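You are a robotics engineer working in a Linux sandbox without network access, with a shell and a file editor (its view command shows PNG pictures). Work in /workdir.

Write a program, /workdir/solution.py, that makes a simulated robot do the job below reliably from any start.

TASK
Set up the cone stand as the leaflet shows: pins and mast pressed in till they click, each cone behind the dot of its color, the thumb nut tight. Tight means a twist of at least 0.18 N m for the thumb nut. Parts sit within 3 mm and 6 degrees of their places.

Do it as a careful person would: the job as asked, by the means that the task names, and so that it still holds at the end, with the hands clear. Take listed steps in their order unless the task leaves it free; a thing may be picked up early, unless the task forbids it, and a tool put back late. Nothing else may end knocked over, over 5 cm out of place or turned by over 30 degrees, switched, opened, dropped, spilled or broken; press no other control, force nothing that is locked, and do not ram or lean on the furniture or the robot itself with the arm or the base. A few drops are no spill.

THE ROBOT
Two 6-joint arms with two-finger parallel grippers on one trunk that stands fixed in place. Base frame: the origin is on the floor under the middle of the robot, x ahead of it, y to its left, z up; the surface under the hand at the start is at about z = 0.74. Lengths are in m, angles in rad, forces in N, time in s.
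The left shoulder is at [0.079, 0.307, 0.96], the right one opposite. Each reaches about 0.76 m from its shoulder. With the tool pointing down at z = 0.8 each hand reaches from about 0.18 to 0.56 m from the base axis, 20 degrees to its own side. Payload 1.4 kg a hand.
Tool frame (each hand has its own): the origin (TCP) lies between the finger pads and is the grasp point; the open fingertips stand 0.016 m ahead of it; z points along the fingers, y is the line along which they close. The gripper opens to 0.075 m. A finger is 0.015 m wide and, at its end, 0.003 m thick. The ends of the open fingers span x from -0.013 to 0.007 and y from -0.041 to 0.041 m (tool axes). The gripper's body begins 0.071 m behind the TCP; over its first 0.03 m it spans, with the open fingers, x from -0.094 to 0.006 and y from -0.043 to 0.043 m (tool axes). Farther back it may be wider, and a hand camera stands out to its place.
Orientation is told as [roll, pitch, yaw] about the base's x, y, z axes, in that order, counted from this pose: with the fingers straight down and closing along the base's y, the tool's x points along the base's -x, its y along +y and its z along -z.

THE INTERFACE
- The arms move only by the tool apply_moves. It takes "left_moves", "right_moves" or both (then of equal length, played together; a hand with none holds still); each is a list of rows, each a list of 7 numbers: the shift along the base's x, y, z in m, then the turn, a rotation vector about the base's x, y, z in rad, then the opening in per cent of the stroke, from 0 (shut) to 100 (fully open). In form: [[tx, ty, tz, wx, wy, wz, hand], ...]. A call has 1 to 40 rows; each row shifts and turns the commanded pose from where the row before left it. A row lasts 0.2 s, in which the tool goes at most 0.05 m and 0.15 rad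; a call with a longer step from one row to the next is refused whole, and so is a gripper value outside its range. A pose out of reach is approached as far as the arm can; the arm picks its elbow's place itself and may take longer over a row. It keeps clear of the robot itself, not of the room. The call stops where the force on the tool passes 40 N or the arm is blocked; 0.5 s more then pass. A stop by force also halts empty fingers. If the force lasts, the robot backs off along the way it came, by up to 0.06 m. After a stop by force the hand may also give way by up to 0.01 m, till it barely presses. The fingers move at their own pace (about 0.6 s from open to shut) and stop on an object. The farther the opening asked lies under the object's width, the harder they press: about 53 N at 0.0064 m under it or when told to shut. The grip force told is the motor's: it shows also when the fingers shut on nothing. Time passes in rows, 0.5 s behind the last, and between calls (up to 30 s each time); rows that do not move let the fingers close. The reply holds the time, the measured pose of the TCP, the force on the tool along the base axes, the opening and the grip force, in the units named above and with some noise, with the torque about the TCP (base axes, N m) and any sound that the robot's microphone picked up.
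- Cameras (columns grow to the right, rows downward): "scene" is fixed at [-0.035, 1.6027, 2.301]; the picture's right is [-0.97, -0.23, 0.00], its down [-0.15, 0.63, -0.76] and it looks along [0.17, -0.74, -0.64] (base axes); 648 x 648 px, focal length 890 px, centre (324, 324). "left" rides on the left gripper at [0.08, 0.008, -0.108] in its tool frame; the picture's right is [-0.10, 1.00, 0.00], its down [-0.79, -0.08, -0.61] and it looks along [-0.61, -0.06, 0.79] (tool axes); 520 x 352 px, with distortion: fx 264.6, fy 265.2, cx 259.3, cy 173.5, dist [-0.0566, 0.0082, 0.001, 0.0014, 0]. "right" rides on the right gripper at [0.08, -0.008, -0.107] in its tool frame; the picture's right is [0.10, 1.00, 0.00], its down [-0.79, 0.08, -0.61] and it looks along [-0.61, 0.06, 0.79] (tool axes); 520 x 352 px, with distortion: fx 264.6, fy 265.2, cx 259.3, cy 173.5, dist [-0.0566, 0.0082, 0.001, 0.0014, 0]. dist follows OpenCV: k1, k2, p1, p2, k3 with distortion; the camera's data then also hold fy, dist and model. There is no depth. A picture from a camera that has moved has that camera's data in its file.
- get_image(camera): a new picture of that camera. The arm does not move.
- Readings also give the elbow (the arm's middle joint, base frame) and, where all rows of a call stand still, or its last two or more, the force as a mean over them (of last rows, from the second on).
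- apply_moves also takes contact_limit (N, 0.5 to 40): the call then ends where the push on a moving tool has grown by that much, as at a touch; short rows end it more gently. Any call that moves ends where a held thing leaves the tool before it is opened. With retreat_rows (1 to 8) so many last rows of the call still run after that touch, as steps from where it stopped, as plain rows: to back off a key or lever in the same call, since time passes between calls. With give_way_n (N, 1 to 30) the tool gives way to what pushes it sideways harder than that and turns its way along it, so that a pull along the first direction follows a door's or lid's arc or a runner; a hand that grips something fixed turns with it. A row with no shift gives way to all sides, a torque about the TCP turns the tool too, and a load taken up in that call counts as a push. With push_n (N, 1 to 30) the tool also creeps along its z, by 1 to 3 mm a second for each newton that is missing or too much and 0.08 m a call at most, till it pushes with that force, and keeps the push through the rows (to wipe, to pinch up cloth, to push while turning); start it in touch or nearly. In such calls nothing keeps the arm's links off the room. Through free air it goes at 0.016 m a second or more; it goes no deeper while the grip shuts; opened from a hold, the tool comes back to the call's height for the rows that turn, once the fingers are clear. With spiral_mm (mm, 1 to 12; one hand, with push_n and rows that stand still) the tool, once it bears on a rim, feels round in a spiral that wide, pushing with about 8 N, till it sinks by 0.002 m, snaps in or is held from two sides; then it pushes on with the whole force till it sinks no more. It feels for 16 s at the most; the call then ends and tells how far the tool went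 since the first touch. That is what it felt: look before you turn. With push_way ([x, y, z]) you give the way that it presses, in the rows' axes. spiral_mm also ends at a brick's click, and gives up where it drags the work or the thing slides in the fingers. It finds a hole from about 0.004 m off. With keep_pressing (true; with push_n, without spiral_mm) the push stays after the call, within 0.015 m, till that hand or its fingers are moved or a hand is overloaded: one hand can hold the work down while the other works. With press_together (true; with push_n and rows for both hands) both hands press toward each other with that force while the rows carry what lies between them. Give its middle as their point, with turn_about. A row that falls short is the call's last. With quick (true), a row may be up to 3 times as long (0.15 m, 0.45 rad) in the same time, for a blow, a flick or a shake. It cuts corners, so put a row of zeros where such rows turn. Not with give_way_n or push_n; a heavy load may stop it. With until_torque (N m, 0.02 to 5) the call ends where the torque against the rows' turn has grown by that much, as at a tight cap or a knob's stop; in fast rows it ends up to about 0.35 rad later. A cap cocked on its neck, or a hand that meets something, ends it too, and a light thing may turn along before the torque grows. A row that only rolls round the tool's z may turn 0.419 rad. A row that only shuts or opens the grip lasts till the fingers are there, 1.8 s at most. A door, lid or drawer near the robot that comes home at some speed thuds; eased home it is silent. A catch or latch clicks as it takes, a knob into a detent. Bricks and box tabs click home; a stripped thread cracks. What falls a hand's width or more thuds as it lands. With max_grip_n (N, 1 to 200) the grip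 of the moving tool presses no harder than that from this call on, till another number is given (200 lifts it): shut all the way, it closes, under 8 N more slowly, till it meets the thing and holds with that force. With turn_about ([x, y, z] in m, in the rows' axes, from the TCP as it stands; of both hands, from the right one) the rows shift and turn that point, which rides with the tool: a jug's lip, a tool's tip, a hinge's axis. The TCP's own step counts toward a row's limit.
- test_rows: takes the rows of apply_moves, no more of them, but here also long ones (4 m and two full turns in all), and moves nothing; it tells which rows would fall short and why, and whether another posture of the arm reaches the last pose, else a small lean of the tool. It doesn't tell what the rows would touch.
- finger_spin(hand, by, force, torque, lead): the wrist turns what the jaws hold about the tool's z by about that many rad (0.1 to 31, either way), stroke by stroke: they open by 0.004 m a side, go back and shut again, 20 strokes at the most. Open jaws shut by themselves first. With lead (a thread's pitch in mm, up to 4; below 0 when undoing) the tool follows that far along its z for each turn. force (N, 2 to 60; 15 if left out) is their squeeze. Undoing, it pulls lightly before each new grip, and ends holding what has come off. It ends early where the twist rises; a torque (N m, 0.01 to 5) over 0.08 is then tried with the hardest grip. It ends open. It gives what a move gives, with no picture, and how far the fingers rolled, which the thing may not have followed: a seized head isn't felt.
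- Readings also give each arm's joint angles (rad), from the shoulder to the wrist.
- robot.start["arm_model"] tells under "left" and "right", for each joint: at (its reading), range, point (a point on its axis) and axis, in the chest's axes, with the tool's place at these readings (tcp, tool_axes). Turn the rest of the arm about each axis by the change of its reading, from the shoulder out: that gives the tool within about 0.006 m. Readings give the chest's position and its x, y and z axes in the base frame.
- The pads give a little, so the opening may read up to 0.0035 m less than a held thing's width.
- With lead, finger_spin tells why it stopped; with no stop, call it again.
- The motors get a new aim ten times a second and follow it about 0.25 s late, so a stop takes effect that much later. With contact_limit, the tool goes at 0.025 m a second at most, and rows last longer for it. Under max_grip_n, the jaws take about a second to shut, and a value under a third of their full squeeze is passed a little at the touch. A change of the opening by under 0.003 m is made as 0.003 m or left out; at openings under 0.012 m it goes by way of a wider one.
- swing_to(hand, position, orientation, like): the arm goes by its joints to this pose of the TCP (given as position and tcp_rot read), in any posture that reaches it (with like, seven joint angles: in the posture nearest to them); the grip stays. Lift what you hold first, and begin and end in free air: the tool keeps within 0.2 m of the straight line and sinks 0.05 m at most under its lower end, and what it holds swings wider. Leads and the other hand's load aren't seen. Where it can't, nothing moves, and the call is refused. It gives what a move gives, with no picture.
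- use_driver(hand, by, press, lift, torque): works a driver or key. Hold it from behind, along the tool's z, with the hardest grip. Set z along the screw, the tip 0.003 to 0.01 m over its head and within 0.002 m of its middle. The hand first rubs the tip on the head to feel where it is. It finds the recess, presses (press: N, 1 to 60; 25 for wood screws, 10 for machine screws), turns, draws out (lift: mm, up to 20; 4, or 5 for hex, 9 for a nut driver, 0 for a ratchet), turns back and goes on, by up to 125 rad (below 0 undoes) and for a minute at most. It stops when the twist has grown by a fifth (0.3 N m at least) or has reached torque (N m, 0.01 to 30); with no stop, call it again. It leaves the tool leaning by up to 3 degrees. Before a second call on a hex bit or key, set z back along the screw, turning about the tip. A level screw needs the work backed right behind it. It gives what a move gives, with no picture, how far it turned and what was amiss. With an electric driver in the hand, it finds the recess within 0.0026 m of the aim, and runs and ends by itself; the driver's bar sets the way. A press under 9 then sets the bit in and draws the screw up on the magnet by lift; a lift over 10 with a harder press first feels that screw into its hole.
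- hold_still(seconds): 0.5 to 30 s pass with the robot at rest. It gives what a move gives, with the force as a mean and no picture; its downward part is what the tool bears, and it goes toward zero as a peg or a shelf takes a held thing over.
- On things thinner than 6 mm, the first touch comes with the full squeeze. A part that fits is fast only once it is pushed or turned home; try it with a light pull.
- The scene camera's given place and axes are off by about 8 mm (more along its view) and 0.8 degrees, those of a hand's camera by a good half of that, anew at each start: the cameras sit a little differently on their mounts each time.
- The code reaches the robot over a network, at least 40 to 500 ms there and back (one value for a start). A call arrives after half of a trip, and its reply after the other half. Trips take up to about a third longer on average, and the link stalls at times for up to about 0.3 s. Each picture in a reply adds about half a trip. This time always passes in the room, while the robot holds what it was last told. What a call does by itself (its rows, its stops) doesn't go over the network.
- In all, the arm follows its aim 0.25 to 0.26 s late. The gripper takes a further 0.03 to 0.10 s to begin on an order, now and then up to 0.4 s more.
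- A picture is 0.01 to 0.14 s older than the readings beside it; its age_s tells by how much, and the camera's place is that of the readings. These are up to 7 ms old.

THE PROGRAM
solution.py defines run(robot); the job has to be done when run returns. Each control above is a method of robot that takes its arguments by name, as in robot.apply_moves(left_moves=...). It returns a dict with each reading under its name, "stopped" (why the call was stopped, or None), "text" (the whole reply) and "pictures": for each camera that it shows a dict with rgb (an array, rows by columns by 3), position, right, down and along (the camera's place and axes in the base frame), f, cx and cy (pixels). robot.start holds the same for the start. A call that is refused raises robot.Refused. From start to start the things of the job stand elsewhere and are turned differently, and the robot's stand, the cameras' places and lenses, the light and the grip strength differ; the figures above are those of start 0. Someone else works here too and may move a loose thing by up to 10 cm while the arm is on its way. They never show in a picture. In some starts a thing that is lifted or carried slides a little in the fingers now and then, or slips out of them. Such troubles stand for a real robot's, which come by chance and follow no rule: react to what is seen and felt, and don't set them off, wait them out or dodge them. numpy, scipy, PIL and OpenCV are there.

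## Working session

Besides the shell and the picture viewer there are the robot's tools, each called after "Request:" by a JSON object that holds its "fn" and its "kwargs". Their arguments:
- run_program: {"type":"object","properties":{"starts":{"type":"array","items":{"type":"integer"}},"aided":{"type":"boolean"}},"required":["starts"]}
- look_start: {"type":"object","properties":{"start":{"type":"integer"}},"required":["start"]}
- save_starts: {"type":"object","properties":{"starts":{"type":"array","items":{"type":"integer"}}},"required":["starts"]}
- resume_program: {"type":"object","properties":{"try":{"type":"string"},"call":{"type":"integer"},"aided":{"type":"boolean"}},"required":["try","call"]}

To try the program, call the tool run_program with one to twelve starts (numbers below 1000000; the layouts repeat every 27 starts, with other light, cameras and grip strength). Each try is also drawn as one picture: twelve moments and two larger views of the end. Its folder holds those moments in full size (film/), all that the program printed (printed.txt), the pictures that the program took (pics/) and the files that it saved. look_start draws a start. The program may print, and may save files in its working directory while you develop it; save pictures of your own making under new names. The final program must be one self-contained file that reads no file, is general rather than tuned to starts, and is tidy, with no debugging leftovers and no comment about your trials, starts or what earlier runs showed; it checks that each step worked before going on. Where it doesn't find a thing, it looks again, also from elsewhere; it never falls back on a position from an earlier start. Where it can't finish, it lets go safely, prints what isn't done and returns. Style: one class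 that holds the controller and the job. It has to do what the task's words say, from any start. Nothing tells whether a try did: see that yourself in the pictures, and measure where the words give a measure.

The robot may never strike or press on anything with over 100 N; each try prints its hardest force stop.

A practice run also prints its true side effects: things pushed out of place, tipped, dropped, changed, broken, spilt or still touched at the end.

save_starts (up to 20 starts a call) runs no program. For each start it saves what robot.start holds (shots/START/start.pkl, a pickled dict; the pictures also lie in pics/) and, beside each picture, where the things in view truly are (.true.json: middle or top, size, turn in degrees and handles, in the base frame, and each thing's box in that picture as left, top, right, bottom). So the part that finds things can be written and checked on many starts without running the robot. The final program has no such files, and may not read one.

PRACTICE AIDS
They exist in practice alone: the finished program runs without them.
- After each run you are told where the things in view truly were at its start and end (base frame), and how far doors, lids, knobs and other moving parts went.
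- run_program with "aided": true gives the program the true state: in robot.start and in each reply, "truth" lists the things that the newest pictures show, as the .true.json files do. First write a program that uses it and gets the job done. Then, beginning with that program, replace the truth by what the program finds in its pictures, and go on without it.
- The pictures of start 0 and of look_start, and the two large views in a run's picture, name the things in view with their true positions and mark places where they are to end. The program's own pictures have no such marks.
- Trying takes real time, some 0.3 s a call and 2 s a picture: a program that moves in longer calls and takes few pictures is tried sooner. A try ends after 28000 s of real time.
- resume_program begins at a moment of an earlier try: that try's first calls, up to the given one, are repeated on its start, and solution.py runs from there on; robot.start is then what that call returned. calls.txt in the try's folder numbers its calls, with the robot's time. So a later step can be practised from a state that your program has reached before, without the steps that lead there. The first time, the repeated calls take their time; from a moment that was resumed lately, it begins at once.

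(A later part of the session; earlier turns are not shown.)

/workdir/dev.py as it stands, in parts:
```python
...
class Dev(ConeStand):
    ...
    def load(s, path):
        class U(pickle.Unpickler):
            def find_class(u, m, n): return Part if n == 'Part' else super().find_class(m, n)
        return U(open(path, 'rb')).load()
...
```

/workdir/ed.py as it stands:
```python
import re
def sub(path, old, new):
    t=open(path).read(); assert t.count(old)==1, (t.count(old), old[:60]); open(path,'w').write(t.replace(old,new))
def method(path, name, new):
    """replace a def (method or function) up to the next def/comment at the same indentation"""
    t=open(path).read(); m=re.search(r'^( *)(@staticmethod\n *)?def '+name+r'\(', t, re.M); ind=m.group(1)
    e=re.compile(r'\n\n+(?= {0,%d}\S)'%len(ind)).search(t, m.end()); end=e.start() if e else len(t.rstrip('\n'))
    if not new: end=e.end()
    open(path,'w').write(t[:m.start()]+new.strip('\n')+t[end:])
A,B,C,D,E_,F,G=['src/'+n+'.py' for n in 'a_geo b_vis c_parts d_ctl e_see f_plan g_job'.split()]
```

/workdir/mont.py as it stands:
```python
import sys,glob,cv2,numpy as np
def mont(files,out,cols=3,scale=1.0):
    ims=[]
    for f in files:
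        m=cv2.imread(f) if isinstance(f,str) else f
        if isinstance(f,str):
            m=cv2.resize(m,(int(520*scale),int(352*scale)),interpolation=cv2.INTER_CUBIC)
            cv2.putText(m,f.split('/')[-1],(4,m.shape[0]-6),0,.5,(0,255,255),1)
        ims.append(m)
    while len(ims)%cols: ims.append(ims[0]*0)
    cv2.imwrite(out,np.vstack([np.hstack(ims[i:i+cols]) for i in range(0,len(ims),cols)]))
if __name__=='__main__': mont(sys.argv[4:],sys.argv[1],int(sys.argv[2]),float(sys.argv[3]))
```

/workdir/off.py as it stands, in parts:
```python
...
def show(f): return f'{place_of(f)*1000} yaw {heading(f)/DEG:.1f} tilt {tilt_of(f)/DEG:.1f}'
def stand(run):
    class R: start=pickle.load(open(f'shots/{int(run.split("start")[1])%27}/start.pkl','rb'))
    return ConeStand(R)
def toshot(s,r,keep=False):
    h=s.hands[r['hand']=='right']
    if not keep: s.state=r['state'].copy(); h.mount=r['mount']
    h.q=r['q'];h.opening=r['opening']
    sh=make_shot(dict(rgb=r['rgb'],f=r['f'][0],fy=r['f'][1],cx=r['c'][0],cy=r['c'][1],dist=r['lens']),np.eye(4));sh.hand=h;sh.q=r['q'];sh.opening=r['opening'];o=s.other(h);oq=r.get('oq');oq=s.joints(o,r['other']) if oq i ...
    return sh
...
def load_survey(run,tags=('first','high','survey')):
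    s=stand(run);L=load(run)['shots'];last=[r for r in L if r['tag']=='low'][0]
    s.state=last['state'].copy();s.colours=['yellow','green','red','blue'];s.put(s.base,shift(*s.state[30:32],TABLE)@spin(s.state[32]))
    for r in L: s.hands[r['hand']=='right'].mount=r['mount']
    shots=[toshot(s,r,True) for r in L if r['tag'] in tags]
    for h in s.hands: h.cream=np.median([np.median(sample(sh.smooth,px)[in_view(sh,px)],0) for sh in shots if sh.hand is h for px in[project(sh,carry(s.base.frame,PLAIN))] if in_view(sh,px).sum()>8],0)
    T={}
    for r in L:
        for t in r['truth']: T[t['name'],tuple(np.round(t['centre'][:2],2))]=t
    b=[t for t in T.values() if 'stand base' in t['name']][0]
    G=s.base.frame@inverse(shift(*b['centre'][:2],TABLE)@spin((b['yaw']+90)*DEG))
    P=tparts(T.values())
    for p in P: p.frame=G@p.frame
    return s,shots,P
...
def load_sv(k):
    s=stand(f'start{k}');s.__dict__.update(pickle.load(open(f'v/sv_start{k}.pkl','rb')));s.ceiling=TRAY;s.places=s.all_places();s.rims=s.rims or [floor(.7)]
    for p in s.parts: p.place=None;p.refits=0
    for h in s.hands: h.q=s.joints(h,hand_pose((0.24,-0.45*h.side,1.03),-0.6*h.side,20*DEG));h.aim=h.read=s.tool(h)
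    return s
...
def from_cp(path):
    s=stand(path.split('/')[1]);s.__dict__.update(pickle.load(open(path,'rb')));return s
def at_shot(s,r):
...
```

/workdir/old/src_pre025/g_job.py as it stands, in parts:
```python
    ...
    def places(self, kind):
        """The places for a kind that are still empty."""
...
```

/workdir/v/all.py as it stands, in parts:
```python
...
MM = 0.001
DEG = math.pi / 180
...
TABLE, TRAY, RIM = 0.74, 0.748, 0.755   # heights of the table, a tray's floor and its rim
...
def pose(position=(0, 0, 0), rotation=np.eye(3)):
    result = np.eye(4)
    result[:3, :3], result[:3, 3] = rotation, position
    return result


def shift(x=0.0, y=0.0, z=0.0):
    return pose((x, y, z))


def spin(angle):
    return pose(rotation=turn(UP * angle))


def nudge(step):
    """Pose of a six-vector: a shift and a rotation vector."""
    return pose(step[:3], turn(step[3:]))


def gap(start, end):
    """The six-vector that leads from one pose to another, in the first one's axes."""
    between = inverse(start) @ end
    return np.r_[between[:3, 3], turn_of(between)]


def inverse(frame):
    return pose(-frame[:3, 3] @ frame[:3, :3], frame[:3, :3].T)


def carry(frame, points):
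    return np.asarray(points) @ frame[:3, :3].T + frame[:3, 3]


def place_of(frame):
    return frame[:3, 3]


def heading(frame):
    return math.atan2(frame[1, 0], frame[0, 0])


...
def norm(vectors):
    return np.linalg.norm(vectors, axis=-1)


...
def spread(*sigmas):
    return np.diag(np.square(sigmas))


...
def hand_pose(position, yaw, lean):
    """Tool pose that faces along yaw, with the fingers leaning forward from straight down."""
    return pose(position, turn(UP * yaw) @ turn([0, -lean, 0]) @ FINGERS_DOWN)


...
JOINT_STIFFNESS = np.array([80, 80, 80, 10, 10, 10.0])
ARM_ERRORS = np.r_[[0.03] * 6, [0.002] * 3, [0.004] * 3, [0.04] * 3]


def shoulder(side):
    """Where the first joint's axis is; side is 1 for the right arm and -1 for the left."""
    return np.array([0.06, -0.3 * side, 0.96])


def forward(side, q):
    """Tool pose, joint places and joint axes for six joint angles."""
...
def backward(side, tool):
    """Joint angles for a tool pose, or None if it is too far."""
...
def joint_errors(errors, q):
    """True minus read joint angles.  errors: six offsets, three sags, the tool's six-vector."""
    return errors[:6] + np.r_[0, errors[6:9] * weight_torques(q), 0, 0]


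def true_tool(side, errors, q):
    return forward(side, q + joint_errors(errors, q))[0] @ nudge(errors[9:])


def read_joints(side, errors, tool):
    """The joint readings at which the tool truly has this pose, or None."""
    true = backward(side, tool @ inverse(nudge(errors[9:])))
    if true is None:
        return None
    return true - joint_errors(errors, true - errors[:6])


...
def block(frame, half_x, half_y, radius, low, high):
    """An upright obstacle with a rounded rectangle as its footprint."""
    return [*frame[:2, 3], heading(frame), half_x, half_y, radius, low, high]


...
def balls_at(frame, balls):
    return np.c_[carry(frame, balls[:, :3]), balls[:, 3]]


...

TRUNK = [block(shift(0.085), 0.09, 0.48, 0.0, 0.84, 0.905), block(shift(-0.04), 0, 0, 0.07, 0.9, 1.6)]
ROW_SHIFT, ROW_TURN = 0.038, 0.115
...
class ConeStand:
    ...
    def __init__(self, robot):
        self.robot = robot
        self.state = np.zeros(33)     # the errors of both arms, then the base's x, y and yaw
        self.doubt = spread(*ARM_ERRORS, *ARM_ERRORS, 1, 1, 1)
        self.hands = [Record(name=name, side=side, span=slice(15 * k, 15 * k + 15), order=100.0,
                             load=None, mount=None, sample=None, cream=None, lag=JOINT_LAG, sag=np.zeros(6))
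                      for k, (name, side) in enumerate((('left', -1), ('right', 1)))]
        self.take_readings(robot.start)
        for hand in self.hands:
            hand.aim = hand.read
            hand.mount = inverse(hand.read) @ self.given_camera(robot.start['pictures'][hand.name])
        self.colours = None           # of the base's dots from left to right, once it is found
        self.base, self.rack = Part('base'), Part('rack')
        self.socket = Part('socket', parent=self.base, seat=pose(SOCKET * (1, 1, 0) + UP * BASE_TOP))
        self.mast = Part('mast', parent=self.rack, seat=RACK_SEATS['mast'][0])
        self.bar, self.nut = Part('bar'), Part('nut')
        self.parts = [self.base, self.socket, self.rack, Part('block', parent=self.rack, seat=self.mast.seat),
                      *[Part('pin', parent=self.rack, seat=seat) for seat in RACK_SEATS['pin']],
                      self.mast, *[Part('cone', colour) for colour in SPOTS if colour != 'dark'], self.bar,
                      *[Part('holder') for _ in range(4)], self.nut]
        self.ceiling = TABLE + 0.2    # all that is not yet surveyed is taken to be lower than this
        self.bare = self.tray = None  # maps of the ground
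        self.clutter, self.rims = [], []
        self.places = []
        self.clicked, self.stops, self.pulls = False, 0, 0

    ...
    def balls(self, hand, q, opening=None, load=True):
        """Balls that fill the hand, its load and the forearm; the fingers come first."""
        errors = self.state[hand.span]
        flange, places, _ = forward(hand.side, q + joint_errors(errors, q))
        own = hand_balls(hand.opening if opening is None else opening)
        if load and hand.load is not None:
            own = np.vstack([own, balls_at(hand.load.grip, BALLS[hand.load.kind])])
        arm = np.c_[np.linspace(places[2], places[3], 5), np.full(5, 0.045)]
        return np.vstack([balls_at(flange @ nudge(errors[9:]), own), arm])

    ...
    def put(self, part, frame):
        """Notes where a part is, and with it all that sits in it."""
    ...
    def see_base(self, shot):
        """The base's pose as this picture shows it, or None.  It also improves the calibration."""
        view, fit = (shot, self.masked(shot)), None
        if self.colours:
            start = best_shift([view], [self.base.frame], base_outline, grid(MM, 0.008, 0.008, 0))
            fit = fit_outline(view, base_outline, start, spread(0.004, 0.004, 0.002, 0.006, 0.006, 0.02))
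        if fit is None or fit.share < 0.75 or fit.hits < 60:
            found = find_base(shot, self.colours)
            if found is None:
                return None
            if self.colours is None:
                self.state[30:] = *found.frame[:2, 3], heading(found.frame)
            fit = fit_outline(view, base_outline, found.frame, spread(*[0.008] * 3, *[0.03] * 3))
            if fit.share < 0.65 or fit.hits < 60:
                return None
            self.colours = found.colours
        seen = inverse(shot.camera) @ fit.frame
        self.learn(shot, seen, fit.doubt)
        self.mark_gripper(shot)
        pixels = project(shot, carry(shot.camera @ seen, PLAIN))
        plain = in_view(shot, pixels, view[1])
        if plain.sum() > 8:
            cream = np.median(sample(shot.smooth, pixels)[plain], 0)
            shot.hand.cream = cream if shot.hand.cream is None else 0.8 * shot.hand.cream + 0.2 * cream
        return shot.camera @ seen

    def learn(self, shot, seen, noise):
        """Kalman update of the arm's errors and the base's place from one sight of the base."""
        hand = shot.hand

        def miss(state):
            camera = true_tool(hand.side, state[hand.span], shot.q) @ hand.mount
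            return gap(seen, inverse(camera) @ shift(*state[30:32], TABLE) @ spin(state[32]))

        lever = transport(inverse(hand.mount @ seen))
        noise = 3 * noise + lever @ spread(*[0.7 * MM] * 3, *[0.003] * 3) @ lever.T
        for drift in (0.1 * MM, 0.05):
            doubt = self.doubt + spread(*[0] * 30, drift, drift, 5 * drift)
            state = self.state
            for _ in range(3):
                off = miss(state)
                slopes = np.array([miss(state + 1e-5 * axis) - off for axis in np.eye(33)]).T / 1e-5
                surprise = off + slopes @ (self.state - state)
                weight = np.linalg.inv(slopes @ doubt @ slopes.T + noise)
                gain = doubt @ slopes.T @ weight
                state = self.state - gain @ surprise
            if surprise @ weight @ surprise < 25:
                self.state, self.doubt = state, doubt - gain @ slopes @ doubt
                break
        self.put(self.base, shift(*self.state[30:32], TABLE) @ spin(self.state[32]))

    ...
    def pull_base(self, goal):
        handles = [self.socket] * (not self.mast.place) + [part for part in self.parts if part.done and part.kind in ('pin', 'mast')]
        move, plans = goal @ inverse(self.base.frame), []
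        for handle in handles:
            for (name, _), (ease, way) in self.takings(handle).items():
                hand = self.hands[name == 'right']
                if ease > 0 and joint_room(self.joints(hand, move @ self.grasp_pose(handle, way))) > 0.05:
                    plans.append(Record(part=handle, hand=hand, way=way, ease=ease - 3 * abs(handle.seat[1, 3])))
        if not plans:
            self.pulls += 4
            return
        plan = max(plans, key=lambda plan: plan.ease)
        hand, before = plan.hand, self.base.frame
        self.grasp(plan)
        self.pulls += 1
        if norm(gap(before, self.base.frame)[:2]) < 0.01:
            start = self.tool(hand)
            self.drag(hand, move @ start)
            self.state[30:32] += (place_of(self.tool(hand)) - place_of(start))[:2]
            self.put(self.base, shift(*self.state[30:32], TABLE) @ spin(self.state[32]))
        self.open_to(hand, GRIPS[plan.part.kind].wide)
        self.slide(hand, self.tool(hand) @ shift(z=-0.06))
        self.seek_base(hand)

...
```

```bash
cd /workdir; cp -r src old/src_pre_mount; cat > e4.py <<'EOF'
from ed import *
sub(A,"ARM_ERRORS = np.r_[[0.03] * 6, [0.002] * 3, [0.004] * 3, [0.04] * 3]\n",
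"""# An arm's errors, and how large they may be: the joints' offsets, three joints' sag under the arm's
# weight, the tool's six-vector and the shoulder's shift.
ARM_ERRORS = np.r_[15, 20, 12, 50, 40, 50, 3, 3, 3, 2, 1, 3, 8, 4, 12, 30, 30, 30] * 1e-3
""")
sub(A,"True minus read joint angles.  errors: six offsets, three sags, the tool's six-vector.","True minus read joint angles.")
sub(A,"    return forward(side, q + joint_errors(errors, q))[0] @ nudge(errors[9:])\n",
'''    return pose(errors[15:]) @ forward(side, q + joint_errors(errors, q))[0] @ nudge(errors[9:15])


def arm_doubt(side):
    """The covariance of an arm's errors, given that straight ahead they move the TCP by little."""
    tool = hand_pose(shoulder(side) + (0.3, 0, -0.08), 0, 0)
    q = backward(side, tool)
    slopes = np.array([place_of(true_tool(side, 1e-5 * axis, q) - tool) for axis in np.eye(18)]) / 1e-5
    return np.linalg.inv(spread(*1 / ARM_ERRORS) + slopes @ slopes.T / (3 * MM) ** 2)
''')
sub(A,"backward(side, tool @ inverse(nudge(errors[9:])))","backward(side, pose(-errors[15:]) @ tool @ inverse(nudge(errors[9:15])))")
sub(D,"np.zeros(33)     #","np.zeros(39)     #")
sub(D,"spread(*ARM_ERRORS, *ARM_ERRORS, 1, 1, 1)","block_diag(arm_doubt(-1), arm_doubt(1), np.eye(3))")
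sub(D,"slice(15 * k, 15 * k + 15)","slice(18 * k, 18 * k + 18)")
sub(D,"""        arm = np.c_[np.linspace(places[2], places[3], 5), np.full(5, 0.045)]
        return np.vstack([balls_at(flange @ nudge(errors[9:]), own), arm])""","""        arm = np.c_[np.linspace(places[2], places[3], 5), np.full(5, 0.045)]
        return np.vstack([balls_at(flange @ nudge(errors[9:15]), own), arm]) + (*errors[15:], 0)""")
sub(D,"self.state[30:] = *found","self.state[-3:] = *found")
sub(D,"inverse(camera) @ shift(*state[30:32], TABLE) @ spin(state[32]))","inverse(camera) @ on_table(*state[-3:]))")
sub(D,"spread(*[0] * 30, drift","spread(*[0] * 36, drift")
sub(D,"np.eye(33)","np.eye(39)")
sub(D,"self.put(self.base, shift(*self.state[30:32], TABLE) @ spin(self.state[32]))","self.put(self.base, on_table(*self.state[-3:]))")
sub(G,"self.state[30:32] +=","self.state[-3:-1] +=")
sub(G,"self.put(self.base, shift(*self.state[30:32], TABLE) @ spin(self.state[32]))","self.put(self.base, on_table(*self.state[-3:]))")
sub(A,"def nudge(step):","def on_table(x, y, yaw):\n    return shift(x, y, TABLE) @ spin(yaw)\n\n\ndef nudge(step):")
sub(D,"TRUNK = [block(shift(0.085), 0.09, 0.48, 0.0, 0.84, 0.905), block(shift(-0.04), 0, 0, 0.07, 0.9, 1.6)]",
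"""TRUNK = [block(shift(0.08), 0.083, 0.46, 0.0, 0.78, 0.856), block(shift(-0.04), 0, 0, 0.07, 0.85, 1.6),
         *[block(shift(0.06, y), 0, 0, 0.06, 0.85, 1.0) for y in (-0.3, 0.3)]]""")
# old logs carry the shorter state
p='off.py';t=open(p).read()
t=t.replace("s.state=r['state'].copy()","s.state=wide(r['state'])").replace("s.state=last['state'].copy()","s.state=wide(last['state'])").replace("shift(*s.state[30:32],TABLE)@spin(s.state[32])","on_table(*s.state[-3:])")
t=t.replace("def stand(run):","""def wide(x): return x.copy() if len(x)==39 else np.r_[x[:15],0,0,0,x[15:30],0,0,0,x[30:]]
def widen(s):
    if len(s.state)==33:
        s.state=wide(s.state);k=np.r_[0:15,18:33,36:39];d=np.eye(39)*1e-12;d[np.ix_(k,k)]=s.doubt;s.doubt=d
        for i,h in enumerate(s.hands): h.span=slice(18*i,18*i+18)
def stand(run):""")
t=t.replace("'rb')));s.ceiling=TRAY;s.places","'rb')));widen(s);s.ceiling=TRAY;s.places").replace("s.__dict__.update(pickle.load(open(path,'rb')));return s","s.__dict__.update(pickle.load(open(path,'rb')));widen(s);return s")
open(p,'w').write(t)
EOF
python3 e4.py; grep -n "30:\|\[32\]\|33" src/*.py | grep -v "0\.33" | head; cat > t26.py <<'EOF'
from off import *
import off
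# run the filter over logged sights: gauge error and the misses of later sights
def go(k,old):
    R=pickle.load(open(f'v/cal_024_start{k}.pkl','rb'));s=stand(f'start{k}');miss=[];g=None
    if old: s.doubt=spread(*[*[.03]*6,*[.002]*3,*[.004]*3,*[.04]*3,1e-6,1e-6,1e-6]*2,1,1,1)
    s.state[-3:]=*R[0]['base'][:2,3],heading(R[0]['base']);last=R[0]['base']
    for r in R:
        if k==8 and r['n']>100: break
        h=s.hands[r['hand']=='right'];h.mount=r['mount']
        if r['n']>64 and g is None: g=s.base.frame@inverse(last)
        if r['n']>64 and norm(gap(last,r['base']))<.002: miss.append(gap(s.base.frame,s.tool(h,r['q'])@h.mount@r['seen']))
        s.learn(Record(hand=h,q=r['q']),r['seen'],r['noise']);last=r['base']
    return f"{heading(g)/DEG:5.1f} near {[round((carry(g,(.21,y,.74))[0]-.21)*1000) for y in (.35,-.35)]} miss {np.sqrt(np.mean(np.square(miss),0))*1000}"
for k in (0,1,2,7,8,10,12,13,14,16): print(k,go(k,1),'|',go(k,0),flush=True)
EOF
python3 t26.py
```

```text
src/g_job.py:300:            if rest < 0.008 or force > 30:
0  -0.7 near [2, -6] miss [0.8 0.8 0.6 4.6 5.  2.1] |   0.2 near [-3, 0] miss [0.6 1.  0.6 4.5 4.8 2.3]
1  -0.6 near [7, -1] miss [0.9 0.8 0.5 2.5 3.1 2. ] |  -0.1 near [0, -2] miss [0.8 0.8 0.5 2.4 2.9 1.8]
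2   2.8 near [-29, 5] miss [1.  1.2 0.8 4.2 5.  2.7] |   0.3 near [-3, 1] miss [0.9 1.1 0.8 4.1 4.8 2.7]
7   1.0 near [-12, 0] miss [1.  0.9 0.6 4.  4.2 3.8] |   0.0 near [-2, -1] miss [0.9 0.8 0.6 3.7 4.3 3.1]
8  -1.5 near [-4, -22] miss [1.6 0.5 1.  3.  5.3 1.6] |   0.3 near [-3, 0] miss [0.8 0.9 0.7 2.4 3.8 1.9]
10   0.4 near [-8, -3] miss [0.8 1.5 1.  4.  4.2 2.7] |   0.5 near [-5, 1] miss [0.7 0.9 0.9 3.9 4.5 2.4]
12  -3.0 near [16, -21] miss [0.6 0.9 1.  4.2 3.8 2.9] |  -0.3 near [1, -3] miss [0.6 1.  0.9 3.9 3.7 2.4]
13   1.2 near [-11, 3] miss [0.8 0.8 0.6 2.5 4.3 2.2] |  -0.0 near [-2, -2] miss [0.7 0.9 0.5 2.6 4.2 2.3]Traceback (most recent call last):
  File "/workdir/t26.py", line 15, in <module>
    for k in (0,1,2,7,8,10,12,13,14,16): print(k,go(k,1),'|',go(k,0),flush=True)
                                                 ~~^^^^^
  File "/workdir/t26.py", line 14, in go
    return f"{heading(g)/DEG:5.1f} near {[round((carry(g,(.21,y,.74))[0]-.21)*1000) for y in (.35,-.35)]} miss {np.sqrt(np.mean(np.square(miss),0))*1000}"
              ~~~~~~~^^^
  File "/workdir/v/all.py", line 79, in heading
    return math.atan2(frame[1, 0], frame[0, 0])
                      ~~~~~^^^^^^
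TypeError: 'NoneType' object is not subscriptable
```

```bash
cd /workdir && ls && wc -l src/*.py
```

```text
__pycache__
a2.py
a3.py
a4.py
a5.py
a6.py
cal.pkl
cam.py
dev.py
dump.py
dump.txt
dump2.py
e1.py
e2.py
e3.py
e4.py
ed.py
kin.py
lg.sh
lib.py
mk.sh
mont.py
off.py
old
pics
runs
shots
shots.py
sm.py
solution.py
src
start0
t1.py
t10.py
t11.py
t12.py
t13.py
t14.py
t15.py
t16.py
t17.py
t18.py
t19.py
t2.py
t20.py
t21.py
t22.py
t23.py
t24.py
t25.py
t26.py
t3.py
t4.py
t5.py
t6.py
t7.py
t8.py
t9.py
v
vw.py
x1.py
x2.py
x3.py
x4.py
xl.py
   266 src/a_geo.py
   318 src/b_vis.py
   319 src/c_parts.py
   437 src/d_ctl.py
   225 src/e_see.py
   181 src/f_plan.py
   417 src/g_job.py
  2163 total
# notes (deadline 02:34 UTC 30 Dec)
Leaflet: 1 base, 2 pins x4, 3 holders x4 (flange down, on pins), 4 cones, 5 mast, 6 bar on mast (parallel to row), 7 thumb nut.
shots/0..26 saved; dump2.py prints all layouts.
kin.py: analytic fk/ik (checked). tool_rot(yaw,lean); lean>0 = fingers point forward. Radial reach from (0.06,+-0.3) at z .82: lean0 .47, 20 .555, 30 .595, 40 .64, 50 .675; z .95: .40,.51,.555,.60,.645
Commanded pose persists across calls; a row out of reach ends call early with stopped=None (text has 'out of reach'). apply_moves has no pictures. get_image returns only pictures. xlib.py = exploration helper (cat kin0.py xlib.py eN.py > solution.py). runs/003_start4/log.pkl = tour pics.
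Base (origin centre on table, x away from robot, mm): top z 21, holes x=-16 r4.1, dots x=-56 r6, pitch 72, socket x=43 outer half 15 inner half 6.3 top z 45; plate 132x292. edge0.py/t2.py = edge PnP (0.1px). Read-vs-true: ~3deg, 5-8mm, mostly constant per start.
runs/004_start6,11/log.pkl: finger pics (tag finger) + calibration poses (tag cal). Base is loose & may be moved by 'someone' early (start 11: +55mm).
Joints: backlash-like deadband mrad ~[5,14,11,11,9,8]; decaying dither (8 rows, 1.5x) gives ~0.7mm. Real time ~0.7 s per sim s, 2 starts ran in parallel.
'arm would meet the other arm' also cuts a call short (cmd pose then = where it got to).
```

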